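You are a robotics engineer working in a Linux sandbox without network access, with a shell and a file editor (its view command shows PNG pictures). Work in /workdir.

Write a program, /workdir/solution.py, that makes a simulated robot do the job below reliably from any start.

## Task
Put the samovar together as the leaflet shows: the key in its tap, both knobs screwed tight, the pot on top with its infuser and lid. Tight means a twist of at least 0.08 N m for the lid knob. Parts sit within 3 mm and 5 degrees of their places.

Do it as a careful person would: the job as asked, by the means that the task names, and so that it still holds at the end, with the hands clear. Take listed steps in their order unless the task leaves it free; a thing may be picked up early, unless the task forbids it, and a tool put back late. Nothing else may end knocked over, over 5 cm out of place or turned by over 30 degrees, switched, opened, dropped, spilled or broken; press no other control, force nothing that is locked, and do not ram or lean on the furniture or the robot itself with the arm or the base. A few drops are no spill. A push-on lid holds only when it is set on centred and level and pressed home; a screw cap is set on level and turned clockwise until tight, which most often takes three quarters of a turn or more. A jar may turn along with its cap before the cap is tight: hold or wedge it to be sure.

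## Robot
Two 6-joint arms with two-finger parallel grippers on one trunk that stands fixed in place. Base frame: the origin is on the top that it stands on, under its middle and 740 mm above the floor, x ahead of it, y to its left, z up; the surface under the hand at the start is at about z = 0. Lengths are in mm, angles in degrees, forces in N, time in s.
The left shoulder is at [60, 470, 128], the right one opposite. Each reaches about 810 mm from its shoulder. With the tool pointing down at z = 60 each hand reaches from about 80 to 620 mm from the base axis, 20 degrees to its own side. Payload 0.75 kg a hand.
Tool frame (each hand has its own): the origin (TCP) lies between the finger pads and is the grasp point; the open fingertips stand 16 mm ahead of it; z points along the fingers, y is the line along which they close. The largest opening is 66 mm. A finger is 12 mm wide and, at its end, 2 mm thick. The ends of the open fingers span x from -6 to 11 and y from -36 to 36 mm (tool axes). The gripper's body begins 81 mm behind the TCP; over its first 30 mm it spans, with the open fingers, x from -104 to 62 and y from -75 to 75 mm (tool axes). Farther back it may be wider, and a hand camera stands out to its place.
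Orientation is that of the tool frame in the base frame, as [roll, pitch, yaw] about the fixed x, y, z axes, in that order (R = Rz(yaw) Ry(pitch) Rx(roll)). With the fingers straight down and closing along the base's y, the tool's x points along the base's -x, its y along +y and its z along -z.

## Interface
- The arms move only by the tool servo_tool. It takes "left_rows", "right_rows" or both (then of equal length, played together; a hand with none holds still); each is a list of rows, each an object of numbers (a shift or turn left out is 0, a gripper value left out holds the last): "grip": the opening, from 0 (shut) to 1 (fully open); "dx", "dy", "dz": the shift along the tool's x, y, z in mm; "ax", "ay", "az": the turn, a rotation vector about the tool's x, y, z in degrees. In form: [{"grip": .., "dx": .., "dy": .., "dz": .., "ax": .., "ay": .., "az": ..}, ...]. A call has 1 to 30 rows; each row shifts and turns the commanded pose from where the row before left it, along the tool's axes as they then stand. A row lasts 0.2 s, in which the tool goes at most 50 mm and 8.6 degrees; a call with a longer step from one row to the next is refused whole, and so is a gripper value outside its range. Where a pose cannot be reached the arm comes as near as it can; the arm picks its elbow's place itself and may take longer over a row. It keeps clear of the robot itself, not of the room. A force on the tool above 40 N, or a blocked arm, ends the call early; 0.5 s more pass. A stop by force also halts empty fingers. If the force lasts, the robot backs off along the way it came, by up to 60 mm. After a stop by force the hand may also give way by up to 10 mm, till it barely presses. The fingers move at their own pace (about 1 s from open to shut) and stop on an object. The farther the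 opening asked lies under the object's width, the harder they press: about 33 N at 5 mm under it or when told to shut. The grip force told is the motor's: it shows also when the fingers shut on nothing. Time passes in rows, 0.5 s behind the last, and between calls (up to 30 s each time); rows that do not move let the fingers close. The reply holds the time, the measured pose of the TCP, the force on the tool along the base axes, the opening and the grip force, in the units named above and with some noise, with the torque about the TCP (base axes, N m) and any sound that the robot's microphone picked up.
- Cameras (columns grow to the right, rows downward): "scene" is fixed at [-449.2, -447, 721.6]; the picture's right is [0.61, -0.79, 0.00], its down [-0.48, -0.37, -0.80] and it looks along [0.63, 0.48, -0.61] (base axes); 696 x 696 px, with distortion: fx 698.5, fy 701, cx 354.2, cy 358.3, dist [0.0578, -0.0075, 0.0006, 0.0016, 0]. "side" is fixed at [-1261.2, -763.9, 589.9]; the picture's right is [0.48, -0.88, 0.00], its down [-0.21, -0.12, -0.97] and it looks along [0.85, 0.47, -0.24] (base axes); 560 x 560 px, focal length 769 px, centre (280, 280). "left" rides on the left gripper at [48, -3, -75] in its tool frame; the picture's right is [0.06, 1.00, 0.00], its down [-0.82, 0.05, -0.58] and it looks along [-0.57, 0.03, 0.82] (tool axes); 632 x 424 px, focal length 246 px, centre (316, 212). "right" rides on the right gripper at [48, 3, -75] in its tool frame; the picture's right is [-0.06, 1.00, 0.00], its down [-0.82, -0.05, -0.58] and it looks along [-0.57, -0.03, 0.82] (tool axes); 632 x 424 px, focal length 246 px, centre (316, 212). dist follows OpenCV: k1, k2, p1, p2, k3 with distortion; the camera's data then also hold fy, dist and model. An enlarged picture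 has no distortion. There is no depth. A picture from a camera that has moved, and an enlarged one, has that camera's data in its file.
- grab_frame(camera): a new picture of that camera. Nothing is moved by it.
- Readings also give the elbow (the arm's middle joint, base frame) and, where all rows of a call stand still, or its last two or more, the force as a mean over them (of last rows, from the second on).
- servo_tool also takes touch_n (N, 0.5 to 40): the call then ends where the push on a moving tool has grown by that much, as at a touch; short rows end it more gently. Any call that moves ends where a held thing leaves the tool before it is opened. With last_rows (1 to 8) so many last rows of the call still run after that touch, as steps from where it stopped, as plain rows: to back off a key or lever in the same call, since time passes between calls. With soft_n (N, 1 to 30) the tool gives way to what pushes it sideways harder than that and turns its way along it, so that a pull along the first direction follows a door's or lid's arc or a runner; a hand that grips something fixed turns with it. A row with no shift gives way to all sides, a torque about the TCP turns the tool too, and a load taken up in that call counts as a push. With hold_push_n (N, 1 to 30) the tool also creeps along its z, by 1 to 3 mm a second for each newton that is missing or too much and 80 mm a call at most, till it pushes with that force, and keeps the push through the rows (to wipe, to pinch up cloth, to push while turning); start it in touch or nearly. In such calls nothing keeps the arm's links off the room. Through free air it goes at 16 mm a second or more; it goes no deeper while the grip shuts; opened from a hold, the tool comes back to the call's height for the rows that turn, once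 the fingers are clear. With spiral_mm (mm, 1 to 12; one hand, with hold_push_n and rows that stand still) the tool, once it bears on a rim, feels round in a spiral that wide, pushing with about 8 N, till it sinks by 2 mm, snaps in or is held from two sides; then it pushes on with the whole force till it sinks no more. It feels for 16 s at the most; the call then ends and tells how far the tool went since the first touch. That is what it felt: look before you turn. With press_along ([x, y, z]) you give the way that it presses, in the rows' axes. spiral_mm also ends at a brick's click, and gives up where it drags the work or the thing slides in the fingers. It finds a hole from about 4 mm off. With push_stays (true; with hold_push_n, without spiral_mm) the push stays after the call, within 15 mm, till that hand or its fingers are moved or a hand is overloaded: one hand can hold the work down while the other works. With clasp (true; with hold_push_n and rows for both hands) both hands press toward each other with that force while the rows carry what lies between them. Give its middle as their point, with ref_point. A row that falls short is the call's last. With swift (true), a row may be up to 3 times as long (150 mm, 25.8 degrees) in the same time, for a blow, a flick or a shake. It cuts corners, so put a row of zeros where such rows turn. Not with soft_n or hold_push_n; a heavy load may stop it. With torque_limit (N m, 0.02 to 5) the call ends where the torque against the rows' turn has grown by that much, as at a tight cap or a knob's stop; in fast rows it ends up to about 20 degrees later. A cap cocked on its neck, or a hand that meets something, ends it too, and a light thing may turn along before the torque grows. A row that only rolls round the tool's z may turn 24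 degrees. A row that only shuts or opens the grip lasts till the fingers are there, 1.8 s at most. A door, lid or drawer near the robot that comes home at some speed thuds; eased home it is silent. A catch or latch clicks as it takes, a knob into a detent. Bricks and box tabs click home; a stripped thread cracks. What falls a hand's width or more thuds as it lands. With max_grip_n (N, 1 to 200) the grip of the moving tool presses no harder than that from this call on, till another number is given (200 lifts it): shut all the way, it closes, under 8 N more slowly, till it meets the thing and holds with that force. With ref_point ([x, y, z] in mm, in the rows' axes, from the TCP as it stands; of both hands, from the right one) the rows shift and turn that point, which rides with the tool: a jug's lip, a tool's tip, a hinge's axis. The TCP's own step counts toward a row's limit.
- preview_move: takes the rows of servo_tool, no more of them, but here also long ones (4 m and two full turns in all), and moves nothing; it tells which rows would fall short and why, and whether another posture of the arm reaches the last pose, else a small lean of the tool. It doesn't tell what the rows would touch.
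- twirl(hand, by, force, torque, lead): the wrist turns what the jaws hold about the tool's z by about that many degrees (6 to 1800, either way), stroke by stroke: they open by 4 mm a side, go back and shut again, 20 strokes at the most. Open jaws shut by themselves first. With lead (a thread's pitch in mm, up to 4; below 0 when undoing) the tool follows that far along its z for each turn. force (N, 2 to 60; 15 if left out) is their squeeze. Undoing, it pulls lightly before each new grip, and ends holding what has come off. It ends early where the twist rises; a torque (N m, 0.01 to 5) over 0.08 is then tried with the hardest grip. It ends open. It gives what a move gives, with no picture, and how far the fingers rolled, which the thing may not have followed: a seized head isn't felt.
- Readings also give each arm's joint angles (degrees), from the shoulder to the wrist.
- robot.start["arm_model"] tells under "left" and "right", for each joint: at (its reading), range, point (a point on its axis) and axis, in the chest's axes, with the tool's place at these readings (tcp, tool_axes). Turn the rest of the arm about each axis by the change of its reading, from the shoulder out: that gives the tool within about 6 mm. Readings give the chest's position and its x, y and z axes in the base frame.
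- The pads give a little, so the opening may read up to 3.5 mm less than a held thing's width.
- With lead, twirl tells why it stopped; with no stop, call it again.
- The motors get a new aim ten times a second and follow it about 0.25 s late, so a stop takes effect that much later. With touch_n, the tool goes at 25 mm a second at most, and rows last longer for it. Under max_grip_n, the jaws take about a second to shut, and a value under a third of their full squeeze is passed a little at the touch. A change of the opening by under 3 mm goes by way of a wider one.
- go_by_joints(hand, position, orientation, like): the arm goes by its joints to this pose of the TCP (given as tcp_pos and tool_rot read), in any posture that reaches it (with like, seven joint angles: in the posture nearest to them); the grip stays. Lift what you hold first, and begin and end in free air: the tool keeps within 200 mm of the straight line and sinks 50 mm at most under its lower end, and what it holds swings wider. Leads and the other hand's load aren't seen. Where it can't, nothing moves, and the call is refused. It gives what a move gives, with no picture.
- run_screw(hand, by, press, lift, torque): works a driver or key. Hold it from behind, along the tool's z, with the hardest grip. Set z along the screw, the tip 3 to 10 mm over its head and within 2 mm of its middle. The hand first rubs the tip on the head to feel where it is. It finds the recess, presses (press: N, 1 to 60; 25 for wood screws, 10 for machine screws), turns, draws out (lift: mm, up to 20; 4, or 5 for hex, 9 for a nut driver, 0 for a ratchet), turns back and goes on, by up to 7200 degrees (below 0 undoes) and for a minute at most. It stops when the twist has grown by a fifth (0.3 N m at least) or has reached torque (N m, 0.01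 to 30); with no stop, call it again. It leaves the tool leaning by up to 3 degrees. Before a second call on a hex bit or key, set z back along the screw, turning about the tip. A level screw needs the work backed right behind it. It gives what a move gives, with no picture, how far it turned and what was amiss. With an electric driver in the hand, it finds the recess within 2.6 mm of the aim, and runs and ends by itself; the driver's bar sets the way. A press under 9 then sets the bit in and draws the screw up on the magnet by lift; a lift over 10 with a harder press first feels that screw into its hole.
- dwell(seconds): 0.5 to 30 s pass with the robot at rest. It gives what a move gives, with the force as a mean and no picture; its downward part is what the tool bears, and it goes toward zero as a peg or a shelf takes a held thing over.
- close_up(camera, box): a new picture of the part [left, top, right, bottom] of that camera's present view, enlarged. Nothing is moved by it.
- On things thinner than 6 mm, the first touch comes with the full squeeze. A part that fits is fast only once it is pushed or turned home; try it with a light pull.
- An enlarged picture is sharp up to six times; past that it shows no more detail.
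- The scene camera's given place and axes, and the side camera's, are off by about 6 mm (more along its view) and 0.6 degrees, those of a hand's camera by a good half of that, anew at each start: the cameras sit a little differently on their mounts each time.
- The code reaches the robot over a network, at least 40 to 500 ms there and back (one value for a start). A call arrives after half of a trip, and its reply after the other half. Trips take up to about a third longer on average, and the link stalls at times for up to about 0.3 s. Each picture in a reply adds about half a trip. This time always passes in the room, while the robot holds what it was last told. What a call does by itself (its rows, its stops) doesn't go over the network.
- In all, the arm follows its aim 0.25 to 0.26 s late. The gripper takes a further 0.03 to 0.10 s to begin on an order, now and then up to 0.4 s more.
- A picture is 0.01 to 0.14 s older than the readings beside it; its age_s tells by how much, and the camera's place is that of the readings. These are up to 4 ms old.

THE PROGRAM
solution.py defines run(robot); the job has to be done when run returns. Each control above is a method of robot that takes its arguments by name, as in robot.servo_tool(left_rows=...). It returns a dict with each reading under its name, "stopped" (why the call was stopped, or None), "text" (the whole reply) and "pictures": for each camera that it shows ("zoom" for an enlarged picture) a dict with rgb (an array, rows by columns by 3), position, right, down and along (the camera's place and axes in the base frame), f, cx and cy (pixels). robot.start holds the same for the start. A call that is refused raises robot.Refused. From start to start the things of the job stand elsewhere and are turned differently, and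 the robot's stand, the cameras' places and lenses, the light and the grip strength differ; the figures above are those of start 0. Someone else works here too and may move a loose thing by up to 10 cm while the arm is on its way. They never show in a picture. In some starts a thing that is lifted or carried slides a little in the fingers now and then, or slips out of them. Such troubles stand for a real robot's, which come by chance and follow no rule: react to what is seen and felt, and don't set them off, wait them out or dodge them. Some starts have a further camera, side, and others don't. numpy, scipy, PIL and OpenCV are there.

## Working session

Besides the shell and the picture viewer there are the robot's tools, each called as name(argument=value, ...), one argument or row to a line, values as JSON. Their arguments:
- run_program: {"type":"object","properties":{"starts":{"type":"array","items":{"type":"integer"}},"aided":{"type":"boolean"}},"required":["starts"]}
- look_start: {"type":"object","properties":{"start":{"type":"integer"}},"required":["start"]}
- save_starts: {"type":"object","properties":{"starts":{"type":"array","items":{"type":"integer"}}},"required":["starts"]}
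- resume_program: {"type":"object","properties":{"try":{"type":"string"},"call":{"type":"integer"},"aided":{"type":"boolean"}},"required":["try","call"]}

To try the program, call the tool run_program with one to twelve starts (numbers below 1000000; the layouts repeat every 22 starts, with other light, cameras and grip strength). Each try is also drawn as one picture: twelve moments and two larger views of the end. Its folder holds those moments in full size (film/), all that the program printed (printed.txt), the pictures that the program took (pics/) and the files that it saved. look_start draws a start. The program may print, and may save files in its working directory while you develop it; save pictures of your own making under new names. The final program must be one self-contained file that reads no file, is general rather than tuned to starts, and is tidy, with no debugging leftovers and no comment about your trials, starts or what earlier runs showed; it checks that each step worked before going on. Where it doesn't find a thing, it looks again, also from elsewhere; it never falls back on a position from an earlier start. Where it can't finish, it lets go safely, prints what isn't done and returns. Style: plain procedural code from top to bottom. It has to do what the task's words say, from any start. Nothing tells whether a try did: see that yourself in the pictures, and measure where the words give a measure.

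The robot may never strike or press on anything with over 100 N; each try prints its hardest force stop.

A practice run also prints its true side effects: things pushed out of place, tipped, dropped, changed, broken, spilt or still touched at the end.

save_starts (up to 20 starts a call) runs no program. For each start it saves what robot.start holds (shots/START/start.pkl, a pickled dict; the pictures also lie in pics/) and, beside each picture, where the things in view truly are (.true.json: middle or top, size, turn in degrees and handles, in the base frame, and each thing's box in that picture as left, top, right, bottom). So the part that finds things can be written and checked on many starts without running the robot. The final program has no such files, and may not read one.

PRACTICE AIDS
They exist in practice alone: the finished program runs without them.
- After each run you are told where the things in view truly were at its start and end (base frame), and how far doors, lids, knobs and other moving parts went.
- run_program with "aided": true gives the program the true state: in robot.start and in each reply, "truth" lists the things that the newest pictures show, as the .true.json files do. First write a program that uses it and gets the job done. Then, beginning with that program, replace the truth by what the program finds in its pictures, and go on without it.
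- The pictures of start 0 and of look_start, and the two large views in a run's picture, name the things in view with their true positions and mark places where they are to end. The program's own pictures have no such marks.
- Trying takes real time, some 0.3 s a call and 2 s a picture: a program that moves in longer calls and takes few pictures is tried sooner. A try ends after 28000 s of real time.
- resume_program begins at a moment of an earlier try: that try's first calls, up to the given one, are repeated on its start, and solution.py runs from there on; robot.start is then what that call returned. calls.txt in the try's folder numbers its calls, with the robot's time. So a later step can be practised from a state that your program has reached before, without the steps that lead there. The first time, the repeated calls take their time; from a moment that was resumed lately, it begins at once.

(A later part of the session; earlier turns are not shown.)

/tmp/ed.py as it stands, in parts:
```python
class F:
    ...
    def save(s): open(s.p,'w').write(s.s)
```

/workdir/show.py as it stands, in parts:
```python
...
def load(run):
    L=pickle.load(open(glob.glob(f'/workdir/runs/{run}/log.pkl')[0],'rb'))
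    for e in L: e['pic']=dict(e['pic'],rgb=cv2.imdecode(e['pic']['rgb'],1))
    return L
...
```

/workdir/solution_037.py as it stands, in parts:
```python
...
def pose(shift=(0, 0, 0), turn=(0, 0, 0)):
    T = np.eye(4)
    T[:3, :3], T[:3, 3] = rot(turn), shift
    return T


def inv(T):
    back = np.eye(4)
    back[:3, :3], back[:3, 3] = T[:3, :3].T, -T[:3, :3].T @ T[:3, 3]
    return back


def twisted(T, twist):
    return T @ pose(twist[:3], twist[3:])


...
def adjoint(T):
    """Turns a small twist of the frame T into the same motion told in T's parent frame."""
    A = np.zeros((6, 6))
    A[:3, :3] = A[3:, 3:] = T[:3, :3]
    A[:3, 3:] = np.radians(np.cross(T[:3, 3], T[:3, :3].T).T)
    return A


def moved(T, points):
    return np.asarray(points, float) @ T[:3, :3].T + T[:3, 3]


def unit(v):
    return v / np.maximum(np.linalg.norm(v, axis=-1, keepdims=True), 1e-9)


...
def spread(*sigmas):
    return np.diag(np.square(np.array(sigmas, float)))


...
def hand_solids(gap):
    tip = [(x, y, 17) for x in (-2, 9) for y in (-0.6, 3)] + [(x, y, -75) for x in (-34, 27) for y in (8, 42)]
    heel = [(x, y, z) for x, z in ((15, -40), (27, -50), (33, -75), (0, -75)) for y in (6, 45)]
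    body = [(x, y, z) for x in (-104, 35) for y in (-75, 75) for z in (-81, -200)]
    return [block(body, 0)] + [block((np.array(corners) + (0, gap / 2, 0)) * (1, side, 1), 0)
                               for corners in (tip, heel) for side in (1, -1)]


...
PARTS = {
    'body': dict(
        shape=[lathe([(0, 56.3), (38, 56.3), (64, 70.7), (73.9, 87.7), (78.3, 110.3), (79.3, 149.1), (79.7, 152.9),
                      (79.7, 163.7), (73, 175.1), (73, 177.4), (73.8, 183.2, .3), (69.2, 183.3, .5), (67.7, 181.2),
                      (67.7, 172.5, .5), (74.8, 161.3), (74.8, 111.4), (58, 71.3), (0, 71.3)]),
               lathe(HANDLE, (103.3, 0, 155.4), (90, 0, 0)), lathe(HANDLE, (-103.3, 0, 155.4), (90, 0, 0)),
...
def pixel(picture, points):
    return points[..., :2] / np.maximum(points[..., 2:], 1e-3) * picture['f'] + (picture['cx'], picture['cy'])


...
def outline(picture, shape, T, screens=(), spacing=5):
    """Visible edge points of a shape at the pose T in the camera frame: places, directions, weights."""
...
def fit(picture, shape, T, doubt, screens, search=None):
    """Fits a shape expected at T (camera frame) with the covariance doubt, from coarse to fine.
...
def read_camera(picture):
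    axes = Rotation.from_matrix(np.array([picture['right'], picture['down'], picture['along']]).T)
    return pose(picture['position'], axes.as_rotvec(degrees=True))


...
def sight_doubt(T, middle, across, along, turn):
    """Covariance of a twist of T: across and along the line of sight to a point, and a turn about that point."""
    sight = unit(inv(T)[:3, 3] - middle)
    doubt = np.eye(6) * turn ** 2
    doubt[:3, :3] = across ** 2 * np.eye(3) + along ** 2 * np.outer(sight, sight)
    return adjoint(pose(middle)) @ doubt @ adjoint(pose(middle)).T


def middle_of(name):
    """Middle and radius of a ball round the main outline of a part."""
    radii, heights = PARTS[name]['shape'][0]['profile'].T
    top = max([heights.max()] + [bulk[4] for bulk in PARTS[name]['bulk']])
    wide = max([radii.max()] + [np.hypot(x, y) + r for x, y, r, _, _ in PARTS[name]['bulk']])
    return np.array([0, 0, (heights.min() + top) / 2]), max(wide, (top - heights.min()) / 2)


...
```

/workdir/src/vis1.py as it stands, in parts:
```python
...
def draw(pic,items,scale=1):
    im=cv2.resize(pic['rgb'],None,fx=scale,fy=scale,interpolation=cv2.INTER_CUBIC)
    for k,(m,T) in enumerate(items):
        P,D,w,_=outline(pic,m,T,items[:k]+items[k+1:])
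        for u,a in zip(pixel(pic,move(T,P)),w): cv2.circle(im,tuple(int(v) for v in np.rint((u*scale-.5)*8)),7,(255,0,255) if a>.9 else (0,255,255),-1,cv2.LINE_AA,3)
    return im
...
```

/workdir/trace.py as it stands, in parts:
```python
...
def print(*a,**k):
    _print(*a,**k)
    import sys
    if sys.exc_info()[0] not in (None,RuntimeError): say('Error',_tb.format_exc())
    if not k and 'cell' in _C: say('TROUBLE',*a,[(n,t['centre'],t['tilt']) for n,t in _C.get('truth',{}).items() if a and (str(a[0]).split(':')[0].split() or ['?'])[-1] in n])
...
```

```bash
cd /workdir && cat build.sh; ls p; cat stack2.py; ls runs/037_start225/pics | tail -30; ls runs/037_start225/pics | wc -l
```

```text
#!/bin/bash
cd /workdir; cat p/[0-9]_*.py > solution.py; [ "$1" = final ] || cat trace.py >> solution.py; python -c "import ast;ast.parse(open('solution.py').read())"
1_geometry.py
2_parts.py
3_outline.py
4_belief.py
5_seeing.py
6_moving.py
7_job.py
import sys,glob,re,numpy as np
for f in sorted(sum((glob.glob(f'/workdir/runs/{r}_start*/trace.txt') for r in sys.argv[1:]),[])):
    print(f.split('/')[-2])
    for l in open(f):
        m=re.search(r'SEAT (lid|right knob|crown|pot|infuser|pot lid) \[(.*?)\]',l)
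        if not m: continue
        items=re.findall(r'(\w+):(-?\d+),(-?\d+),(-?\d+)/(-?\d+)/(\d+)',l.split('TRUTH')[1])
        b=[i for i in items if i[0]=='samov']
        if not b: continue
        b=b[0]; yaw=np.radians(int(b[4])); ey=np.array([-np.sin(yaw),np.cos(yaw)]); ex=np.array([np.cos(yaw),np.sin(yaw)])
        ax=np.array(b[1:3],float)+36.3*ey; out=[]
        for i in items:
            if i[0] in('samov','key') or 'knob' in i[0]: continue
            d=np.array(i[1:3],float)-ax-(ex if i[0]=='pot' else 0); out.append(f"{i[0][:3]} {d@ex:4.1f},{d@ey:4.1f}")
        print('  ',m[1].ljust(10),m[2].ljust(22),' | '.join(out))
842_zoom.json
842_zoom.png
844_zoom.json
844_zoom.png
845_zoom.json
845_zoom.png
847_zoom.json
847_zoom.png
848_zoom.json
848_zoom.png
849_zoom.json
849_zoom.png
850_zoom.json
850_zoom.png
851_zoom.json
851_zoom.png
852_zoom.json
852_zoom.png
854_zoom.json
854_zoom.png
855_zoom.json
855_zoom.png
856_zoom.json
856_zoom.png
857_zoom.json
857_zoom.png
858_zoom.json
858_zoom.png
859_zoom.json
859_zoom.png
582
```

```bash
cd /workdir && cat runs/037_start225/pics/859_zoom.json; echo; python - <<'EOF'
import json,glob
fs=sorted(glob.glob('runs/037_start225/pics/*.json'),key=lambda f:int(f.split('/')[-1].split('_')[0]))
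for f in fs[-26:]:
    d=json.load(open(f)); print(f.split('/')[-1], d.get('camera'), d['position'], round(d['f']), round(d['cx']), round(d['cy']))
EOF
```

```text
{"position": [178.8, -147.6, 396.7], "right": [-0.9309, 0.3642, 0.0266], "down": [0.2087, 0.4706, 0.8574], "along": [0.2998, 0.8037, -0.514], "f": 687.1, "cx": 313.2, "cy": 143.5, "age_s": 0.095}
814_zoom.json None [119.2, -252.6, 124.5] 354 314 297
817_zoom.json None [207.6, -72.2, 407.0] 358 312 296
818_zoom.json None [150.3, 219.4, 424.1] 506 322 436
819_zoom.json None [150.3, 219.5, 424.2] 814 323 646
820_zoom.json None [207.8, -72.1, 407.2] 410 329 354
821_zoom.json None [150.2, 219.5, 424.3] 882 356 449
824_zoom.json None [213.0, -65.4, 383.2] 359 312 295
825_zoom.json None [150.0, 219.6, 424.8] 524 320 452
826_zoom.json None [212.9, -65.5, 383.2] 364 318 314
827_zoom.json None [149.9, 219.6, 425.0] 844 316 533
841_zoom.json None [203.6, -95.8, 418.0] 501 312 391
842_zoom.json None [149.5, 220.7, 426.1] 847 328 562
844_zoom.json None [154.3, 198.0, 369.2] 303 312 261
845_zoom.json None [154.2, 198.0, 369.1] 765 616 660
847_zoom.json None [154.2, 198.0, 368.9] 760 624 656
848_zoom.json None [154.1, 197.7, 368.2] 619 310 411
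849_zoom.json None [154.0, 197.7, 368.0] 723 234 548
850_zoom.json None [154.0, 197.6, 368.0] 938 303 443
851_zoom.json None [154.1, 197.5, 368.1] 572 309 268
852_zoom.json None [154.0, 197.5, 368.0] 833 316 112
854_zoom.json None [179.1, -147.3, 396.7] 303 321 262
855_zoom.json None [179.0, -147.4, 396.7] 766 20 661
856_zoom.json None [178.9, -147.4, 396.7] 739 17 638
857_zoom.json None [178.9, -147.5, 396.7] 602 321 409
858_zoom.json None [178.8, -147.6, 396.7] 669 398 562
859_zoom.json None [178.8, -147.6, 396.7] 687 313 144
```

```bash
cd /workdir && cat > fine.py <<'EOF'
"""Measures the end poses of a try in its last close-ups; the rounded true poses are only the first guess."""
import sys, glob, json, numpy as np, cv2
from PIL import Image
import solution_037 as S

def load(f):
    d = json.load(open(f)); d['rgb'] = np.array(Image.open(f[:-5] + '.png').convert('RGB')); return d

def measure(folder, r, draw=None):
    fs = sorted(glob.glob(folder + '/pics/*_zoom.json'), key=lambda f: int(f.split('/')[-1].split('_')[0]))
    groups = []
    for f in fs[::-1]:
        p = np.array(json.load(open(f))['position'])
        if groups and np.linalg.norm(p - groups[-1][0]) < 3: groups[-1][1].insert(0, f)
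        elif len(groups) == 2: break
        else: groups.append((p, [f]))
    a = np.radians(r[0, 3]); R = np.array([[np.cos(a), -np.sin(a)], [np.sin(a), np.cos(a)]])
    axis = r[0, :2] + R @ (0, 36.3)
    names = ['body', 'lid', 'crown', 'pot', 'pot lid']
    z = dict(body=0, lid=176.3, crown=197.7, pot=220.3); z['pot lid'] = 295.7
    yaw = dict(body=r[0, 3], lid=r[2, 3], crown=0, pot=r[4, 3]); yaw['pot lid'] = 0
    poses = {n: S.pose((*axis, z[n]), (0, 0, yaw[n])) for n in names}
    N = 6 * (len(names) + 2); P = np.zeros((N, N)); cams = [S.pose(), S.pose()]
    for i, n in enumerate(names):
        P[6*i:6*i+6, 6*i:6*i+6] = S.spread(*([1e-3]*6 if n == 'body' else [3, 3, .3, .1, .1, 2 if S.PARTS[n]['symmetry'] else .01]))
    for g, (_, files) in enumerate(groups):
        k = 6 * (len(names) + g); P[k:k+6, k:k+6] = S.spread(12, 12, 12, 3.5, 3.5, 3.5)
        for j, f in enumerate(files):
            pic = load(f); read = S.read_camera(pic)
            for i, n in enumerate(names):
                if j == 0 and n != 'body': continue
                T = S.inv(read @ cams[g]) @ poses[n]
                mid, rad = S.middle_of(n); at = S.pixel(pic, S.moved(T, mid)); size = rad * pic['f'] / S.moved(T, mid)[2]
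                if j and (n == 'body' or not (size * .6 < at[0] < 632 - size * .6 and size * .5 < at[1] < 424 - size * .5)): continue
                J = np.zeros((6, N)); J[:, 6*i:6*i+6] = np.eye(6); J[:, k:k+6] = -S.adjoint(S.inv(T))
                d = np.linalg.norm(S.moved(T, mid)); v = .15 / S.PARTS[n]['size']
                E = J @ P @ J.T + S.sight_doubt(T, mid, .15 + .001 * d, d * (.002 + v), .15 + np.degrees(v))
                view = S.inv(read @ cams[g])
                screens = [(S.PARTS[o]['shape'], view @ poses[o]) for o in names if o != n]
                screens.append((S.hand_solids(66), S.inv(MOUNT)))
                tw, left, share = S.fit(pic, S.PARTS[n]['shape'], T, E, screens)
                if share < .34: continue
                K = P @ J.T @ np.linalg.inv(E); P = P - K @ (E - left) @ K.T; P = (P + P.T) / 2; c = K @ tw
                for m, o in enumerate(names): poses[o] = S.twisted(poses[o], c[6*m:6*m+6])
                for h in range(2): cams[h] = S.twisted(cams[h], c[6*(len(names)+h):][:6])
        if draw:
            pic = load(files[0]); view = S.inv(S.read_camera(pic) @ cams[g]); img = cv2.resize(pic['rgb'], None, fx=2, fy=2, interpolation=cv2.INTER_CUBIC)
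            for n in names:
                pts = S.outline(pic, S.PARTS[n]['shape'], view @ poses[n], [(S.PARTS[o]['shape'], view @ poses[o]) for o in names if o != n], 4)[0]
                for u in S.pixel(pic, S.moved(view @ poses[n], pts)) * 2: cv2.circle(img, tuple(int(round(x - .5)) for x in u), 1, (255, 0, 255), -1)
            draw.append(img[:, 250:1014])
    return {n: (poses[n][:2, 3] - axis, np.sqrt(np.diag(P)[6*i:6*i+2].max())) for i, n in enumerate(names) if n != 'body'}

right, along = np.array([0, 1., 0]), S.unit(np.array([-.57, 0, .82]))
MOUNT = np.eye(4); MOUNT[:3, :3] = np.array([right, np.cross(along, right), along]).T; MOUNT[:3, 3] = (48, 0, -75)
run = sys.argv[1]
for line in open(f'ends{run}.txt'):
    s, rest = line.split(':')
    if sys.argv[2:] and s not in sys.argv[2:]: continue
    r = np.array([[float(v) for v in item.split()] for item in rest.split(',')]); draw = [np.zeros((848, 1, 3), 'u1')]
    out = measure(f'runs/{run}_start{s}', r, draw)
    print(s, ' | '.join(f'{n} {d[0]:+.1f},{d[1]:+.1f} = {np.hypot(*d):.1f} ±{e:.1f}' for n, (d, e) in out.items()), flush=True)
    Image.fromarray(np.hstack(draw)).save(f'v/fine_{run}_{s}.png')
EOF
python fine.py 037
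```

```text
224 lid +2.0,-0.5 = 2.0 ±0.5 | crown +1.3,+0.1 = 1.3 ±0.5 | pot +1.1,+2.3 = 2.6 ±0.7 | pot lid +1.4,+0.8 = 1.6 ±0.6
225 lid +0.7,-0.4 = 0.8 ±0.5 | crown +1.3,-0.3 = 1.3 ±0.5 | pot -0.0,-0.4 = 0.4 ±0.9 | pot lid +0.5,-2.2 = 2.3 ±0.7
226 lid -1.1,+0.1 = 1.1 ±0.5 | crown -0.6,-1.4 = 1.5 ±0.5 | pot -0.5,-0.6 = 0.8 ±0.6 | pot lid +0.4,-0.9 = 1.0 ±0.6
227 lid -1.0,+1.9 = 2.1 ±0.5 | crown -1.8,+3.2 = 3.7 ±0.5 | pot -0.6,+1.4 = 1.5 ±0.9 | pot lid -2.2,+0.9 = 2.4 ±0.6
228 lid -1.2,-1.0 = 1.5 ±0.5 | crown -1.1,+1.3 = 1.7 ±0.5 | pot +0.7,+1.1 = 1.3 ±0.6 | pot lid -0.0,+1.6 = 1.6 ±0.6
229 lid +0.8,+0.5 = 0.9 ±0.5 | crown +2.9,+1.7 = 3.4 ±0.5 | pot +0.5,+1.8 = 1.8 ±0.9 | pot lid +2.1,+1.3 = 2.4 ±0.7
230 lid -0.4,+1.7 = 1.7 ±0.5 | crown -0.6,+2.6 = 2.7 ±0.5 | pot +0.6,+1.7 = 1.8 ±0.6 | pot lid -0.8,+2.0 = 2.1 ±0.6
231 lid -0.5,+0.8 = 1.0 ±0.5 | crown -0.8,+2.9 = 3.0 ±0.5 | pot -0.3,+2.9 = 2.9 ±0.6 | pot lid -0.7,+2.4 = 2.5 ±0.6
232 lid -0.2,+0.2 = 0.3 ±0.4 | crown +0.2,-0.7 = 0.7 ±0.5 | pot +0.6,+2.0 = 2.1 ±0.9 | pot lid +1.1,+0.6 = 1.2 ±0.6
233 lid -0.3,-0.8 = 0.9 ±0.5 | crown +0.5,-3.9 = 3.9 ±0.5 | pot -1.0,-2.8 = 2.9 ±0.8 | pot lid -0.0,-2.2 = 2.2 ±0.8
234 lid -0.6,-0.4 = 0.7 ±0.5 | crown -0.4,+0.0 = 0.4 ±0.5 | pot +0.4,+1.0 = 1.1 ±0.9 | pot lid -0.3,-1.0 = 1.0 ±0.7
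235 lid -0.4,-1.4 = 1.5 ±0.5 | crown -0.0,-4.4 = 4.4 ±0.5 | pot +1.1,-0.8 = 1.4 ±0.9 | pot lid +0.4,-3.3 = 3.3 ±0.7
```

```bash
cd /workdir && cat > joint.py <<'EOF'
"""Offsets from the samovar's axis that agree with all rounded true poses of a try (5 %, median, 95 %)."""
import sys, numpy as np
rng = np.random.default_rng(0)
def e(a): a = np.radians(a); return np.c_[np.cos(a), np.sin(a)]
for run in sys.argv[1:]:
  for line in open(f'ends{run}.txt'):
    if not line.strip(): continue
    s, rest = line.split(':'); r = np.array([[float(v) for v in item.split()] for item in rest.split(',')])
    n = 400000; u = lambda i: r[i, :2] + rng.uniform(-.5, .5, (n, 2)); ang = lambda i: r[i, 3] + rng.uniform(-.5, .5, n)
    a = ang(0); axis = u(0) + (36.3 + rng.normal(0, .2, (n, 1))) * e(a + 90)
    key = axis - 115.5 * e(a + 90) + rng.normal(0, .25, (n, 2))
    ok = (abs(key - r[1, :2]) < .5).all(1); axis, a = axis[ok], a[ok]
    lid, b = u(2), ang(2); k1, k2 = sorted((r[7, :2], r[8, :2]), key=lambda k: k[1])
    ok = (abs(lid + 55.7 * e(b) + rng.normal(0, .12, (n, 2)) - k1) < .5).all(1) & (abs(lid - 55.7 * e(b) + rng.normal(0, .12, (n, 2)) - k2) < .5).all(1)
    lid = lid[ok]
    if not len(lid) or not len(axis): print(s, 'no agreement', len(lid), len(axis)); continue
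    i = rng.integers(len(axis), size=n); axis, a = axis[i], a[i]; lid = lid[rng.integers(len(lid), size=n)]; crown = u(3)
    gap = np.linalg.norm(crown - lid, axis=1); ok = gap < 1.0
    q = lambda d: '%.1f/%.1f/%.1f' % tuple(np.percentile(np.linalg.norm(d, axis=1)[ok], (5, 50, 95)))
    print(s, 'lid', q(lid - axis), 'crown', q(crown - axis), 'pot', q(u(4) - axis - .95 * e(a)), 'infuser', q(u(5) - axis), 'potlid', q(u(6) - axis), '| crown-lid >= %.1f' % np.percentile(gap, 1))
EOF
python joint.py 032 033 037; grep -n "play" p_026/2_parts.py p_029/2_parts.py p_030/2_parts.py | head -20
```

```text
200 lid 0.1/0.5/1.0 crown 0.2/0.6/1.2 pot 0.5/1.2/1.8 infuser 0.6/1.2/1.8 potlid 0.6/1.2/1.8 | crown-lid >= 0.1
201 lid 0.7/1.3/1.9 crown 0.6/1.3/2.1 pot 0.2/0.6/1.1 infuser 0.6/1.3/2.1 potlid 0.6/1.3/2.1 | crown-lid >= 0.1
202 lid 0.3/0.9/1.5 crown 0.2/0.8/1.4 pot 0.3/0.9/1.5 infuser 0.3/0.9/1.5 potlid 0.3/0.9/1.5 | crown-lid >= 0.4
203 lid 0.2/0.8/1.4 crown 0.3/0.9/1.6 pot 1.1/1.8/2.6 infuser 1.1/1.9/2.6 potlid 0.4/1.1/1.8 | crown-lid >= 0.1
204 lid 0.6/1.2/1.8 crown 0.3/0.9/1.7 pot 0.8/1.5/2.3 infuser 0.4/1.0/1.7 potlid 1.3/2.0/2.6 | crown-lid >= 0.3
205 lid 0.7/1.3/1.9 crown 0.8/1.5/2.2 pot 0.8/1.5/2.2 infuser 0.8/1.5/2.2 potlid 0.8/1.5/2.2 | crown-lid >= 0.1
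206 lid 1.1/1.8/2.4 crown 1.0/1.8/2.6 pot 1.1/1.9/2.6 infuser 0.3/0.9/1.6 potlid 0.4/1.1/1.8 | crown-lid >= 0.1
207 lid 0.3/0.8/1.4 crown 0.4/1.0/1.6 pot 0.2/0.6/1.2 infuser 0.2/0.7/1.2 potlid 0.4/1.1/1.7 | crown-lid >= 0.2
208 lid 0.8/1.3/1.8 crown 0.7/1.3/1.9 pot 0.2/0.6/1.1 infuser 0.6/1.2/1.8 potlid 0.6/1.2/1.8 | crown-lid >= 0.1
209 lid 0.1/0.4/0.8 crown 0.3/0.8/1.3 pot 0.4/1.0/1.5 infuser 0.1/0.5/0.9 potlid 0.4/1.0/1.5 | crown-lid >= 0.3
210 lid 0.6/1.1/1.6 crown 0.4/1.1/1.7 pot 0.5/1.2/2.0 infuser 1.3/2.0/2.7 potlid 0.3/0.9/1.5 | crown-lid >= 0.4
211 lid 0.3/0.9/1.5 crown 0.6/1.3/2.0 pot 0.8/1.5/2.2 infuser 0.7/1.5/2.2 potlid 0.7/1.5/2.2 | crown-lid >= 0.3
212 lid 0.1/0.4/0.8 crown 0.2/0.6/1.1 pot 0.8/1.4/2.0 infuser 0.2/0.6/1.1 potlid 0.4/1.0/1.5 | crown-lid >= 0.3
213 lid 0.6/1.2/1.8 crown 0.4/1.1/1.7 pot 0.4/1.1/1.8 infuser 0.4/1.1/1.7 potlid 1.3/1.9/2.6 | crown-lid >= 0.1
214 lid 1.7/2.3/3.0 crown 1.6/2.3/3.1 pot 0.2/0.6/1.2 infuser 0.6/1.4/2.1 potlid 1.6/2.4/3.2 | crown-lid >= 0.1
216 lid 0.2/0.6/1.1 crown 0.2/0.7/1.3 pot 0.2/0.7/1.3 infuser 0.2/0.7/1.2 potlid 0.8/1.5/2.1 | crown-lid >= 0.4
217 lid 0.9/1.4/1.8 crown 0.7/1.2/1.8 pot 0.5/1.1/1.6 infuser 0.4/1.0/1.5 potlid 1.0/1.6/2.2 | crown-lid >= 0.5
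218 lid 1.1/1.4/1.8 crown 0.4/0.8/1.2 pot 0.2/0.7/1.2 infuser 0.3/0.8/1.4 potlid 0.2/0.7/1.2 | crown-lid >= 0.4
219 lid 1.2/1.7/2.3 crown 0.6/1.2/1.8 pot 0.2/0.7/1.3 infuser 0.4/1.1/1.7 potlid 1.2/1.8/2.5 | crown-lid >= 0.3
220 lid 0.6/1.0/1.4 crown 0.7/1.3/1.8 pot 1.1/1.6/2.1 infuser 0.2/0.7/1.1 potlid 0.7/1.3/1.8 | crown-lid >= 0.1
221 lid 1.8/2.3/2.8 crown 1.7/2.3/2.9 pot 0.4/1.1/1.7 infuser 1.4/2.1/2.7 potlid 1.4/2.1/2.7 | crown-lid >= 0.1
222 lid 0.3/0.8/1.3 crown 0.3/0.8/1.4 pot 0.2/0.7/1.4 infuser 0.3/0.9/1.5 potlid 0.3/1.0/1.7 | crown-lid >= 0.4
223 lid 0.4/0.9/1.4 crown 0.7/1.3/1.9 pot 0.2/0.7/1.3 infuser 0.2/0.6/1.2 potlid 0.8/1.5/2.2 | crown-lid >= 0.1
224 lid 0.2/0.6/1.1 crown 0.2/0.6/1.1 pot 0.2/0.6/1.2 infuser 0.2/0.6/1.1 potlid 0.2/0.6/1.1 | crown-lid >= 0.1
225 lid 1.8/2.2/2.7 crown 2.4/2.9/3.4 pot 1.0/1.7/2.3 infuser 1.2/1.9/2.5 potlid 1.2/1.9/2.5 | crown-lid >= 0.5
226 lid 0.2/0.6/1.1 crown 0.4/1.0/1.6 pot 0.3/1.0/1.6 infuser 0.4/1.0/1.7 potlid 1.3/1.9/2.6 | crown-lid >= 0.2
227 lid 1.2/1.6/1.9 crown 1.3/1.9/2.5 pot 0.3/0.9/1.4 infuser 0.2/0.7/1.2 potlid 0.8/1.5/2.1 | crown-lid >= 0.2
228 lid 1.1/1.7/2.2 crown 0.4/1.0/1.5 pot 0.3/1.0/1.6 infuser 0.3/1.0/1.7 potlid 0.3/0.9/1.5 | crown-lid >= 0.5
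229 lid 0.5/1.0/1.5 crown 1.0/1.6/2.2 pot 0.5/1.2/1.8 infuser 0.2/0.7/1.3 potlid 1.0/1.7/2.3 | crown-lid >= 0.2
230 lid 0.5/0.9/1.4 crown 0.1/0.5/1.0 pot 0.7/1.2/1.8 infuser 0.2/0.5/1.1 potlid 0.5/1.0/1.6 | crown-lid >= 0.3
231 lid 0.9/1.4/2.0 crown 0.8/1.5/2.1 pot 1.1/1.9/2.5 infuser 1.2/1.9/2.6 potlid 0.8/1.5/2.1 | crown-lid >= 0.1
232 lid 0.6/1.2/1.9 crown 0.5/1.2/2.0 pot 1.4/2.2/3.0 infuser 1.4/2.1/2.8 potlid 0.6/1.4/2.1 | crown-lid >= 0.1
233 lid 1.1/1.6/2.1 crown 1.2/1.9/2.5 pot 0.3/0.9/1.6 infuser 1.6/2.3/3.0 potlid 1.2/1.9/2.5 | crown-lid >= 0.1
234 lid 1.3/1.9/2.5 crown 1.4/2.2/2.9 pot 0.4/1.1/1.8 infuser 1.0/1.8/2.6 potlid 1.0/1.8/2.6 | crown-lid >= 0.2
235 lid 0.1/0.5/1.1 crown 0.2/0.5/1.0 pot 1.3/1.9/2.6 infuser 0.4/1.0/1.7 potlid 0.2/0.7/1.4 | crown-lid >= 0.5
p_026/2_parts.py:53:# play: how far it may be set off its support's axis, toward the samovar's.
p_026/2_parts.py:112:        support='crown', seat=(0, 0, 22.6), entry=17, play=1.0,
p_026/2_parts.py:128:        support='infuser', seat=(0, 0, 37.8), entry=6.5, play=0.6,
p_029/2_parts.py:46:    grip=(0, 0, 21), pad=(2, 0, 11), tilts=range(-45, 31, 5), support='lid', entry=9.3, play=0.2,
p_029/2_parts.py:53:# play: how far it can shift on its seat. within: how near the samovar's axis it is to end.
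p_029/2_parts.py:89:        support='body', seat=(0, 0, 176.3), entry=7.5, play=2, within=1.2,
p_029/2_parts.py:99:        support='lid', seat=(0, 0, 21.4), entry=22, play=0.7,
p_029/2_parts.py:112:        support='crown', seat=(0, 0, 22.6), entry=17, play=2, within=1.5,
p_029/2_parts.py:119:        support='pot', seat=(0, 0, 37.6), entry=43.3, play=1.1,
p_029/2_parts.py:128:        support='infuser', seat=(0, 0, 37.8), entry=6.5, play=1.7, within=2,
p_030/2_parts.py:46:    grip=(0, 0, 21), pad=(2, 0, 11), tilts=range(-45, 31, 5), support='lid', entry=9.3, play=0.2,
p_030/2_parts.py:53:# play: how far it can shift on its seat. within: how near the samovar's axis it is to end.
p_030/2_parts.py:89:        support='body', seat=(0, 0, 176.3), entry=7.5, play=2, within=1.2,
p_030/2_parts.py:99:        support='lid', seat=(0, 0, 21.4), entry=22, play=0.7,
p_030/2_parts.py:112:        support='crown', seat=(0, 0, 22.6), entry=17, play=2, within=1.5,
p_030/2_parts.py:119:        support='pot', seat=(0, 0, 37.6), entry=43.3, play=1.1,
p_030/2_parts.py:128:        support='infuser', seat=(0, 0, 37.8), entry=6.5, play=1.7, within=2,
```

```bash
cd /workdir && ls runs/*/trace.txt | cut -d/ -f2 | cut -d_ -f1 | uniq -c; cat trace.py; python stack2.py 029 030 031 | head -150
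```

```text
      1 012
      1 014
      1 015
      1 016
      1 017
      2 018
     12 019
     12 021
     10 022
      4 023
      1 024
      1 025
     12 026
     12 027
      5 028
     12 029
     12 030
      8 031
      6 034
      6 035
      8 036


# ---- development tracing
import pickle as _pk, traceback as _tb
np.set_printoptions(precision=1,suppress=True,linewidth=200)
_LOG=[]; _C={}; _OUT=open('trace.txt','w')
_print=print
def say(*a): _print(f"[{_C.get('n',0)}]",*a,file=_OUT,flush=True)
def _wrap(name,after=None,before=None):
    f=globals()[name]
    def g(*a,**k):
        if before: before(*a,**k)
        r=f(*a,**k)
        if after: after(r,*a,**k)
        return r
    globals()[name]=g
def _photo(r,cell,hand,*a): _C['pic']=_C.get('pic',-1)+1; r['id']=_C['pic']
def _match(r,cell,hand,picture,name,search=None):
    sh,(sl,ex,tw,left)=r; T=relative(cell,hand+' camera',name)[0]
    sig=float(np.sqrt(tw@np.linalg.inv(ex)@tw)); W=where(cell,name)[:3,:3]
    say(f"  see {hand} {name} #{len(_LOG)} share {sh:.2f} sig {sig:.1f} d",W@tw[:3],W@tw[3:],'search' if search is not None else '')
    view=inv(where(cell,hand+' camera'))
    _LOG.append(dict(hand=hand,name=name,pid=picture['id'],pic=dict(picture,rgb=cv2.imencode('.jpg',picture['rgb'],[1,97,cv2.IMWRITE_JPEG_SAMPLING_FACTOR,cv2.IMWRITE_JPEG_SAMPLING_FACTOR_444])[1]),T=T,fit=twisted(T,tw),expected=ex,share=sh,search=search,parent=dict(cell['parent']),truth=dict(_C.get('truth',{})),call=_C.get('n',0),
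        poses={n:view@where(cell,n) for n in parts_known(cell)+list(HANDS)},view=view,gaps={h:cell[h]['gap'] for h in HANDS},joints=cell[hand]['joints'].copy(),way=cell[hand]['way'].copy()))
_wrap('photo',_photo); _wrap('match_part',_match)
_wrap('look',lambda r,c,h,n,*a: r is None and say('  unseen',h,n))
_wrap('look_at_fingers',lambda r,c,h: say('fingers',h,r,between(c[h]['mount'],c['pose'][h+' camera'])))
_wrap('confirm',lambda r,c,h,n,p: say('confirm',h,n,r,p[:3,3],round(lean(p)),(where(c,n)[:3,3],round(heading(where(c,n)),1),'lean',round(lean(where(c,n)),1),_tr(n)) if r else ''))
def _tr(n): return [(t['centre'],t['tilt']) for k,t in _C.get('truth',{}).items() if n.split()[-1] in k and (n!='lid' or k=='samovar lid')]
def _plan(r,c,h,n): say('plan',h,n,None) if r is None else say('plan',h,n,'tilt',round(np.degrees(np.arctan2(-r[2,0],-r[2,2]))),'tool',round(180-lean(where(c,n)@r)),'joints',joints_for(c,h,where(c,n)@r))
_wrap('plan_grip',_plan); _wrap('plan_pinch',_plan)
_wrap('plan_rest',lambda r,c,h,n,g,t: len(t)>1 and r is not None and say('REST',h,n,r[:3,3],'lean',round(lean(r)),'joints',joints_for(c,h,r@g)))
_wrap('plan_turn',lambda r,c,h,n,g: r is not None and say('turn',h,n,round(heading(r)),'joints',joints_for(c,h,seat_of(c,n)@r@g)))
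_wrap('travel',lambda r,c,h,g: say('travel',h,g[:3,3],'miss',between(where(c,h),g)))
_wrap('settle',lambda r,c,h,g,p,*a: say('settle',_C['n']-_C['n0'],'miss',between(where(c,h)@p,g)),lambda *a:_C.update(n0=_C['n']))
_wrap('set_gap',lambda r,c,h,g: say('gap',h,round(g,1),c[h]['gap'],c['reply'][h+'_gripper_force']))
def _steer(r,c,h,m,p):
    if _C.get('seat') is not None: say('   low',between(_C['seat'],where(c,h)@p),c['reply'][h+'_mean force'])
_wrap('steer',_steer)
_wrap('lower',lambda r,*a:(_C.update(seat=None),say('lowered',round(r,1))),lambda c,h,n,s,*a,**k:_C.update(seat=s))
_cs=is_seated
def is_seated(c,h,n,rise):
    try: return _cs(c,h,n,rise)
    finally:
        if n in c['pose']: say('SEAT',n,between(seat_of(c,n),where(c,n))[[0,1,2,5]],'lean',round(lean(where(c,n)),1),'lidyaw',round(heading(c['pose']['lid']),1),'TRUTH',' '.join(f"{k.split()[-1][:5]}:{t['centre'][0]:.0f},{t['centre'][1]:.0f},{t['foot_top_z'][0]:.0f}/{t['yaw']:.0f}/{t['tilt']}" for k,t in _C.get('truth',{}).items() if t['centre'][2]>90 and 'leaflet' not in k))
_wrap('new_cell',lambda r,rb:_C.update(cell=r))
_DR=[]
def _tk(c):
    T=_C.get('truth',{}); k=[t for n,t in T.items() if 'knob' in n and t['centre'][2]>150]; h=where(c,c['task'][0])[:3,3]
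    k=min(k,key=lambda t:np.linalg.norm(t['centre']-h)) if k else dict(yaw=0)
    return f"lid {T['samovar lid']['yaw']-T['brass samovar']['yaw']:.0f} knob {(k['yaw']-T['samovar lid']['yaw'])%360:.0f}" if 'samovar lid' in T else ''
def _drive(r,c,h,ps,**k):
    a=c[h]; rp=c['reply']; _DR.append(dict(call=_C['n'],hand=h,n=len(ps),cmd=arm_joints(a,a['command']),q=a['joints'].copy(),way=a['way'].copy(),err=a['error'].copy(),f=rp.get(h+'_mean force',rp[h+'_ft_force']),tq=rp[h+'_wrist_torque'],t=rp.get('t')))
    if _C.get('rolling'): say('ROLL' if k else 'roll','STOP' if r else '',round(a['joints'][5],1),round(twist_felt(c,h),3),'fz',round(_DR[-1]['f'][2]),_tk(c))
_wrap('drive',_drive)
_wrap('roll_on',lambda r,*a:_C.update(rolling=0),lambda *a:_C.update(rolling=1))
_wrap('let_go',lambda r,c,h,n:_C.update(rolling=0))
_wrap('is_on_stud',lambda r,c,h,n: say('STUD',r,between(seat_of(c,n),where(c,n))[:3],round(lean(where(c,n)),1)))
_wrap('measure_over_seat',lambda r,c,h,n: say('surprise',round(r,1)))
def _line(tag,c):
    B=inv(where(c,'body')); T=_C.get('truth',{}); b=T.get('brass samovar'); out=[]
    for n,k in (('lid','samovar lid'),('crown','samovar crown'),('pot','flowered samovar pot'),('infuser','tea infuser'),('pot lid','china pot lid')):
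        if rides_on(c,n,'body'):
            X=B@where(c,n); s=f"{n} {X[0,3]:.1f},{X[1,3]:.1f}"+(f"/{heading(X):.1f}" if PARTS[n]['symmetry'] else '')
            if b and k in T:
                d=moved(inv(pose((*b['centre'][:2],0),(0,0,b['yaw']))@pose((0,36.3,0))),T[k]['centre'])-(n=='pot',0,0)
                s+=f" ({d[0]:.1f},{d[1]:.1f}"+(f"/{T[k]['yaw']-b['yaw']:.0f}" if PARTS[n]['symmetry'] else '')+')'
            out.append(s)
    say(tag,' | '.join(out))
_wrap('look_over',lambda r,c,m,h: _line(f'LINE {m} {r}',c))
_wrap('out_of_line',lambda r,c,m: _C.get('nudging') and _line('  nudge',c))
_wrap('nudge',lambda r,*a:_C.update(nudging=0),lambda *a:_C.update(nudging=1))
def print(*a,**k):
    _print(*a,**k)
    import sys
    if sys.exc_info()[0] not in (None,RuntimeError): say('Error',_tb.format_exc())
    if not k and 'cell' in _C: say('TROUBLE',*a,[(n,t['centre'],t['tilt']) for n,t in _C.get('truth',{}).items() if a and (str(a[0]).split(':')[0].split() or ['?'])[-1] in n])
_run=run
class _Spy:
    def __init__(s,r): s.r=r; s.start=r.start; s.Refused=r.Refused
    def __getattr__(s,k):
        def f(**a):
            _C['n']=_C.get('n',0)+1; r=getattr(s.r,k)(**a)
            T=_C.setdefault('truth',{}); new=r.get('truth') or []
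            if any(t['name']=='lid knob' for t in new): [T.pop(n) for n in list(T) if 'knob' in n]
            for i,t in enumerate(new): T[t['name']+(str(i) if t['name']=='lid knob' else '')]=t
            odd=[l for l in r['text'].split('\n') if not l.startswith(('t:','left_','right_','chest ','left joints allow','right joints allow')) and 'f, cx and cy' not in l and l.strip()]
            if (r['stopped'] or odd) and k!='grab_frame': say('!!',k,r['stopped'],odd)
            if k=='twirl': say('twirl',a,r[a['hand']+'_tcp_pos'],r[a['hand']+'_tool_rot'],r[a['hand']+'_finger_gap'])
            return r
        return f
def run(robot):
    try: _run(_Spy(robot))
    except Exception: say(_tb.format_exc()); print(_tb.format_exc()[-300:])
    c=_C['cell']; say('END',{n:(where(c,n)[:3,3].round(1).tolist(),round(heading(where(c,n)),1)) for n in parts_known(c)},[c[h]['error'] for h in HANDS])
    _pk.dump(_LOG,open('log.pkl','wb')); _pk.dump(_DR,open('drive.pkl','wb'))
029_start100
   lid        0.4 0.3 0.2 0.2        lid  0.9, 0.7
   right knob 0.2 0.1 3.4 0.3        lid -0.8,-0.1
   right knob  0.  -0.1 -0.1 -1.8    lid  0.8,-0.2
   lid         0.4  0.2  0.2 -0.8    lid  0.8,-0.2
   crown       0.1  0.8  0.1 -1.8    lid -0.1, 0.9 | cro -0.1, 0.9
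   pot        -0.1  1.8  0.8 -0.7    lid -0.1, 0.9 | cro -0.1, 0.9 | pot -0.0, 1.8
   infuser     0.3  0.3  0.4 -0.6    lid -0.1, 0.9 | cro -0.1, 0.9 | pot  0.1, 2.8 | inf  0.1, 2.9
   pot        -1.  -0.2  0.3 -0.2    lid -0.1, 0.9 | cro -0.1, 0.9 | pot -0.2,-0.2 | inf -0.2,-0.1
   pot lid    -0.1  1.1  0.2 -0.7    lid -0.1, 0.9 | cro -0.1, 0.9 | pot -0.2,-0.2 | inf -0.1, 0.9 | lid -1.1, 1.0
029_start101
   lid         0.1  0.   0.3 -0.3    lid -0.1,-0.2
   right knob  0.  -0.6  3.3 -0.6    lid -2.1,-0.1
   right knob  0.2 -0.4 -0.1  2.6    lid -0.0, 1.8
   lid        -0.2  0.2  0.2  0.1    lid -0.1, 0.8
   crown       0.4  0.6  0.1 -0.5    lid  0.9, 0.7 | cro  1.0, 1.7
   pot         0.4  0.7  0.6 -0.1    lid  0.9, 0.7 | cro  1.0, 1.7 | pot  1.9, 0.6
   infuser    -0.5  0.3  0.4 -0.2    lid  0.9, 0.7 | cro  1.0, 1.7 | pot  2.9, 0.5 | inf  1.9, 0.6
   pot        -1.6  0.9  1.2 -0.1    lid -0.1, 0.8 | cro -0.0, 1.8 | pot -2.0, 1.8 | inf -3.0, 1.9
   pot        -0.6  0.5  1.5 -0.4    lid -0.1, 0.8 | cro -0.1, 0.8 | pot -1.1,-0.2 | inf -2.1,-0.1
   pot lid     0.8  0.5  0.2 -0.8    lid -0.1, 0.8 | cro -0.1, 0.8 | pot -1.1,-0.2 | inf -1.1,-0.2 | lid -0.1, 0.8
029_start102
   lid         0.1  0.2 -0.1  0.     lid  0.3,-0.3
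   right knob -0.4 -0.7  3.5 -2.3    lid -0.7, 0.7
   right knob  0.2 -0.2 -0.   0.7    lid  0.3, 1.7
   lid        -0.8 -0.6  0.1  0.3    lid -0.8,-1.3
   crown      -0.7 -0.2  0.2  1.     lid  0.2,-1.3 | cro -0.8,-1.3
   pot        -0.6  1.2  0.7 -0.1    lid  0.2,-1.3 | cro -0.8,-1.3 | pot  0.3, 0.7
   infuser     0.1 -0.2  0.4  0.1    lid  0.2,-1.3 | cro -0.8,-1.3 | pot  0.3, 0.7 | inf  0.3, 0.7
   pot lid     1.1  0.3  0.5 -0.3    lid  0.2,-1.3 | cro -0.8,-1.3 | pot  0.3, 0.7 | inf  1.3, 0.7 | lid  1.3, 0.7
029_start103
   lid         0.9 -0.2 -0.2  0.1    lid  0.4, 0.8
   right knob  0.1 -0.3  3.3  0.3    lid -0.9,-0.3
   right knob  0.3 -0.3 -0.   1.1    lid -1.0, 1.7
   lid         0.5 -0.1  0.6 -0.1    lid  1.1, 0.8
   crown      0.2 0.8 0.  0.5        lid  1.1, 0.8 | cro  1.1, 0.8
   pot         0.4  1.1  1.6 -0.1    lid  1.1, 0.8 | cro  1.1, 0.8 | pot  0.1, 0.8
   infuser    -0.3  1.   0.4  0.7    lid  1.1, 0.8 | cro  1.1, 0.8 | pot  1.2,-1.1 | inf  0.1,-0.2
   pot        -0.3 -0.3  0.2  0.5    lid  1.1, 0.8 | cro  1.1, 0.8 | pot  0.1,-0.2 | inf  0.1,-0.2
   pot lid    0.7 0.1 0.7 0.4        lid  1.1, 0.8 | cro  1.1, 0.8 | pot  1.1,-0.1 | inf  0.1, 0.8 | lid  1.1, 0.8
029_start104
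029_start105
   lid         0.5  0.   0.  -0.4    lid -0.3,-0.3
   right knob  0.3 -0.6  3.5  1.4    lid -0.4,-0.3
   right knob  0.1 -0.3 -0.1 -0.3    lid  1.6, 0.7
   lid        -0.1  0.1  0.3 -0.     lid  0.6, 0.7
   crown       0.2  0.8  0.2 -1.3    lid -0.3, 1.7 | cro -0.3, 1.7
   pot        -0.1  1.   0.3  0.     lid -0.3, 1.7 | cro -0.3, 1.7 | pot -0.3, 1.7
   infuser    0.4 0.8 0.5 0.4        lid -0.3, 1.7 | cro -0.3, 1.7 | pot -0.4,-0.3 | inf -0.4, 0.7
   pot lid    0.7 0.6 0.4 1.2        lid -0.3, 1.7 | cro -0.3, 1.7 | pot -0.4,-0.3 | inf -0.4, 0.7 | lid  0.6, 0.7
029_start106
   lid        -0.1 -0.2 -0.2 -0.     lid -0.4, 0.8
   right knob  0.3 -0.2  3.5 -2.2    lid -1.4, 0.9
   right knob  0.2 -0.2 -0.   1.     lid -0.7,-0.3
   crown      -0.8 -0.4  0.2 -0.     lid -0.8,-1.3 | cro -1.8,-1.2
   pot        -0.3 -0.4  1.1 -0.3    lid -0.8,-1.3 | cro -1.8,-1.2 | pot -0.8,-1.3
   infuser    -0.3 -1.2  0.4 -0.1    lid -0.8,-1.3 | cro -1.8,-1.2 | pot -0.8,-2.3 | inf -0.8,-3.3
   pot         2.7 -0.1  1.9 -0.1    lid -0.8,-1.3 | cro -1.8,-1.2 | pot  1.2,-1.4 | inf  1.2,-1.3
   pot lid     0.1  0.4  0.1 -0.6    lid -0.8,-1.3 | cro -1.8,-1.2 | pot  1.2,-1.4 | inf -0.8,-1.3 | lid -0.7,-0.3
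029_start107
   lid        -0.4 -0.5  0.4 -0.2    lid -1.4,-0.3
   right knob  0.1  0.6  3.5 -2.3    lid -1.1,-0.2
   right knob  0.2 -0.3  0.1  0.8    lid  1.6,-0.3
   lid        -0.2  0.4  0.2  0.3    lid -0.4,-0.3
   crown      0.4 0.3 0.1 0.8        lid  0.6,-0.3 | cro  1.6,-0.3
   pot         0.2  0.3  0.6 -0.9    lid  0.6,-0.3 | cro  1.6,-0.3 | pot  1.6,-0.3
   infuser     0.3  0.9  0.3 -0.6    lid  0.6,-0.3 | cro  1.6,-0.3 | pot  1.6,-1.3 | inf  1.6,-0.3
   pot        -1.3  0.2 -0.   0.4    lid  0.6,-0.3 | cro  0.6,-0.3 | pot -0.4,-0.3 | inf -1.4,-0.3
   pot lid     0.3 -0.5  0.4  0.4    lid  0.6,-0.3 | cro  0.6,-0.3 | pot -0.4,-0.3 | inf -1.4,-0.3 | lid -0.4,-0.3
029_start108
   lid         0.2  0.3 -0.1 -0.2    lid -0.7, 0.7
   right knob  0.2 -0.3  3.3  2.1    lid -0.7,-0.3
   right knob -0.  -0.1 -0.1  0.6    lid -0.7, 0.7
   crown      -0.1  1.2 -0.1 -0.     lid -0.7, 1.7 | cro -0.6, 2.7
   pot        -0.   1.1  1.   0.2    lid -0.7, 1.7 | cro -0.6, 2.7 | pot -1.6, 2.7
   infuser    0.4 1.3 0.4 0.4        lid -0.7, 1.7 | cro -0.6, 2.7 | pot -1.6, 3.7 | inf -1.6, 3.8
   pot        -0.9 -1.2  0.5  0.5    lid -0.7, 1.7 | cro -0.7, 1.7 | pot  0.3,-0.3 | inf  0.3,-0.3
   pot lid    0.8 1.3 0.2 0.5        lid -0.7, 1.7 | cro -0.7, 1.7 | pot  0.3, 0.7 | inf -0.7, 0.7 | lid  0.3, 0.7
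029_start109
   lid         1.1  0.7 -0.   0.     lid  1.0, 0.7
   right knob -0.5 -0.5  3.2 -0.2    lid -2.0,-0.3
   right knob -0.1 -0.2 -0.1 -4.1    lid  0.0, 0.7
   lid        -0.2  0.7  0.2 -0.7    lid  0.0, 0.7
   crown      -0.7  0.5 -0.  -1.3    lid -1.0, 1.7 | cro -2.0, 1.7
   pot        -0.   0.7  1.3 -0.2    lid -1.0, 1.7 | cro -2.0, 1.7 | pot -1.0, 1.7
   infuser    -0.4  0.   0.4  0.1    lid -1.0, 1.7 | cro -2.0, 1.7 | pot -1.0, 1.7 | inf -2.0, 0.7
   pot        -0.4 -2.4 -0.4  0.1    lid -1.0, 1.7 | cro -1.0, 0.7 | pot -1.0,-1.3 | inf -2.0,-1.3
   pot lid    -0.6  0.8  0.2 -0.9    lid -1.0, 1.7 | cro -1.0, 0.7 | pot -1.0,-1.3 | inf -2.0,-0.3 | lid -3.0,-0.3
029_start110
   lid         0.9  0.7  0.1 -0.1    lid  1.0, 1.7
   right knob -0.  -0.4  3.5 -0.4    lid  0.0,-0.3
   right knob -0.1 -0.3 -0.1 -6.9    lid  0.0,-1.3
   lid        -0.2  0.4  0.3 -0.4    lid  0.0,-0.3
   crown      -0.7  0.6 -0.  -1.     lid -1.0, 0.7 | cro -2.0, 0.7
   pot        -0.3  1.1  0.  -0.6    lid -1.0, 0.7 | cro -2.0, 0.7 | pot -1.0, 0.7
   infuser    -0.6  0.7  0.  -0.7    lid -1.0, 0.7 | cro -2.0, 0.7 | pot -2.0, 1.7 | inf -2.0, 1.7
   pot         1.1 -0.3 -1.3 -0.9    lid -1.0, 0.7 | cro -1.0, 0.7 | pot  0.0, 0.7 | inf -1.0, 0.7
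   pot lid    -0.3  0.7  0.4 -1.4    lid -1.0, 0.7 | cro -1.0, 0.7 | pot  0.0, 0.7 | inf -1.0, 0.7 | lid -1.0, 0.7
029_start111
   lid         0.7  0.5 -0.2 -0.1    lid  0.0, 0.7
   right knob -0.1  0.1  3.4  1.8    lid  1.3,-0.3
   right knob  0.4  0.2 -0.  -3.6    lid  1.3, 0.7
   lid         0.5 -0.1  0.1 -0.6    lid  1.3,-0.3
   crown       0.2  0.3  0.  -1.4    lid  1.3, 0.7 | cro  1.3, 0.7
   pot        -0.3  0.2  1.4 -0.1    lid  1.3, 0.7 | cro  1.3, 0.7 | pot  0.3,-0.3
   infuser    -0.  -0.2  0.2  0.     lid  1.3, 0.7 | cro  1.3, 0.7 | pot  0.3,-0.3 | inf -0.7,-0.3
   pot lid     0.1 -0.5 -0.  -0.3    lid  1.3, 0.7 | cro  1.3, 0.7 | pot  0.3,-0.3 | inf -0.7,-0.3 | lid -0.8,-1.3
030_start112
   lid        -0.1 -0.6  0.2 -0.     lid  0.4,-0.3
   right knob -0.8 -0.6  3.1  0.2    lid -1.6,-0.3
   right knob  0.2 -0.2 -0.   1.1    lid  0.4,-0.3
   crown      -0.6  1.1 -0.   0.5    lid  0.4,-0.3 | cro  0.4, 0.7
   pot        -0.6 -0.8  1.6  0.4    lid  0.4,-0.3 | cro  0.4, 0.7 | pot  0.4,-1.3
   infuser    -1.3 -0.1  0.8  0.3    lid  0.4,-0.3 | cro  0.4, 0.7 | pot  2.4,-0.2 | inf  1.4,-0.3
   pot        -0.2 -0.5  0.5 -0.3    lid  0.4,-0.3 | cro  0.4, 0.7 | pot  0.4,-1.3 | inf -0.6,-1.3
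   pot lid     0.2  0.5  0.2 -0.6    lid  0.4,-0.3 | cro  0.4, 0.7 | pot  0.4,-1.3 | inf -0.6,-0.3 | lid -0.6,-0.3
030_start113
   lid        -0.1 -0.8  0.2 -0.     lid -0.3,-1.1
   right knob -0.1 -0.4  3.3 -1.3    lid -1.6, 0.2
   right knob  0.1 -0.  -0.1  0.6    lid  1.5, 0.8
   lid         0.4 -0.   0.3 -0.1    lid  0.4,-0.1
   crown      -0.   0.4 -0.  -0.6    lid  0.5, 0.9 | cro  0.5, 0.9
   pot        -0.2  1.6  1.   0.2    lid  0.5, 0.9 | cro  0.5, 0.9 | pot  0.7, 1.8
   infuser    -0.3  0.2  0.6  0.3    lid  0.5, 0.9 | cro  0.5, 0.9 | pot  1.8, 2.7 | inf  0.8, 2.9
   pot        -0.6 -1.4  0.2 -0.3    lid  0.5, 0.9 | cro  0.5, 0.9 | pot  1.2,-2.3 | inf  0.2,-2.1
   pot        -0.4 -1.9  0.5 -1.     lid  0.5, 0.9 | cro  1.5, 0.8 | pot  1.4,-0.3 | inf  0.4,-0.1
   pot lid     0.5  0.6  0.3 -1.4    lid  0.5, 0.9 | cro  1.5, 0.8 | pot  1.4,-0.3 | inf  0.5, 0.9 | lid  0.5, 0.9
030_start114
   lid        -0.2 -0.3  0.3  0.3    lid -0.6,-0.3
   right knob -0.2 -0.5  3.6 -0.5    lid -2.0, 0.7
   right knob  0.2 -0.2  0.  -0.3    lid  1.0, 0.7
   lid        -0.7  0.3  0.4 -0.     lid -1.0, 0.7
   crown      -0.9  1.1  0.7 -0.7    lid -1.0,-0.3 | cro -1.0,-0.3
   pot        -0.3  0.2 -0.4  0.1    lid -1.0,-0.3 | cro -1.0,-0.3 | pot -1.0,-0.3
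   infuser    -0.2 -0.6  0.3  0.2    lid -1.0,-0.3 | cro -1.0,-0.3 | pot  0.0,-0.3 | inf  0.0,-1.3
   pot lid    0.7 0.2 0.2 1.1        lid -1.0,-0.3 | cro -1.0,-0.3 | pot  0.0,-0.3 | inf -1.0,-0.3 | lid  0.0,-0.3
030_start115
   lid        -0.4  0.6  0.8  0.     lid -1.7, 0.8
   right knob  0.  -0.5  3.6 -1.     lid -1.7,-0.2
   right knob  0.1 -0.2 -0.  -0.     lid -1.0,-0.3
   lid         1.1 -0.  -0.2 -0.1    lid  2.0,-0.3
   crown      -0.3 -0.4  0.1 -0.4    lid  1.0,-1.3 | cro  0.0,-2.3
   pot        -0.6  0.2  0.  -0.2    lid  1.0,-1.3 | cro  0.0,-2.3 | pot -1.0,-1.3
   infuser    -1.8 -0.2  0.5 -0.     lid  1.0,-0.3 | cro  1.0,-1.3 | pot -1.0,-1.3 | inf -2.0,-1.3
   pot        -1.3  0.7  0.4  0.1    lid  1.0,-1.3 | cro  1.0,-1.3 | pot  0.0,-0.3 | inf  0.0,-0.3
   pot lid    -0.5 -0.6  0.1 -0.4    lid  1.0,-1.3 | cro  1.0,-1.3 | pot  0.0,-0.3 | inf  0.0,-1.3 | lid -1.0,-1.3
   pot lid     0.9 -0.4 -0.3  0.     lid  1.0,-1.3 | cro  1.0,-1.3 | pot  0.0,-0.3 | inf  0.0,-0.3 | lid  1.0,-0.3
030_start116
   lid        0.  0.3 0.8 0.1        lid -1.4, 0.9
   right knob  0.1 -0.   3.3 -0.7    lid -1.5,-1.1Exception ignored on flushing sys.stdout:
BrokenPipeError: [Errno 32] Broken pipe
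```

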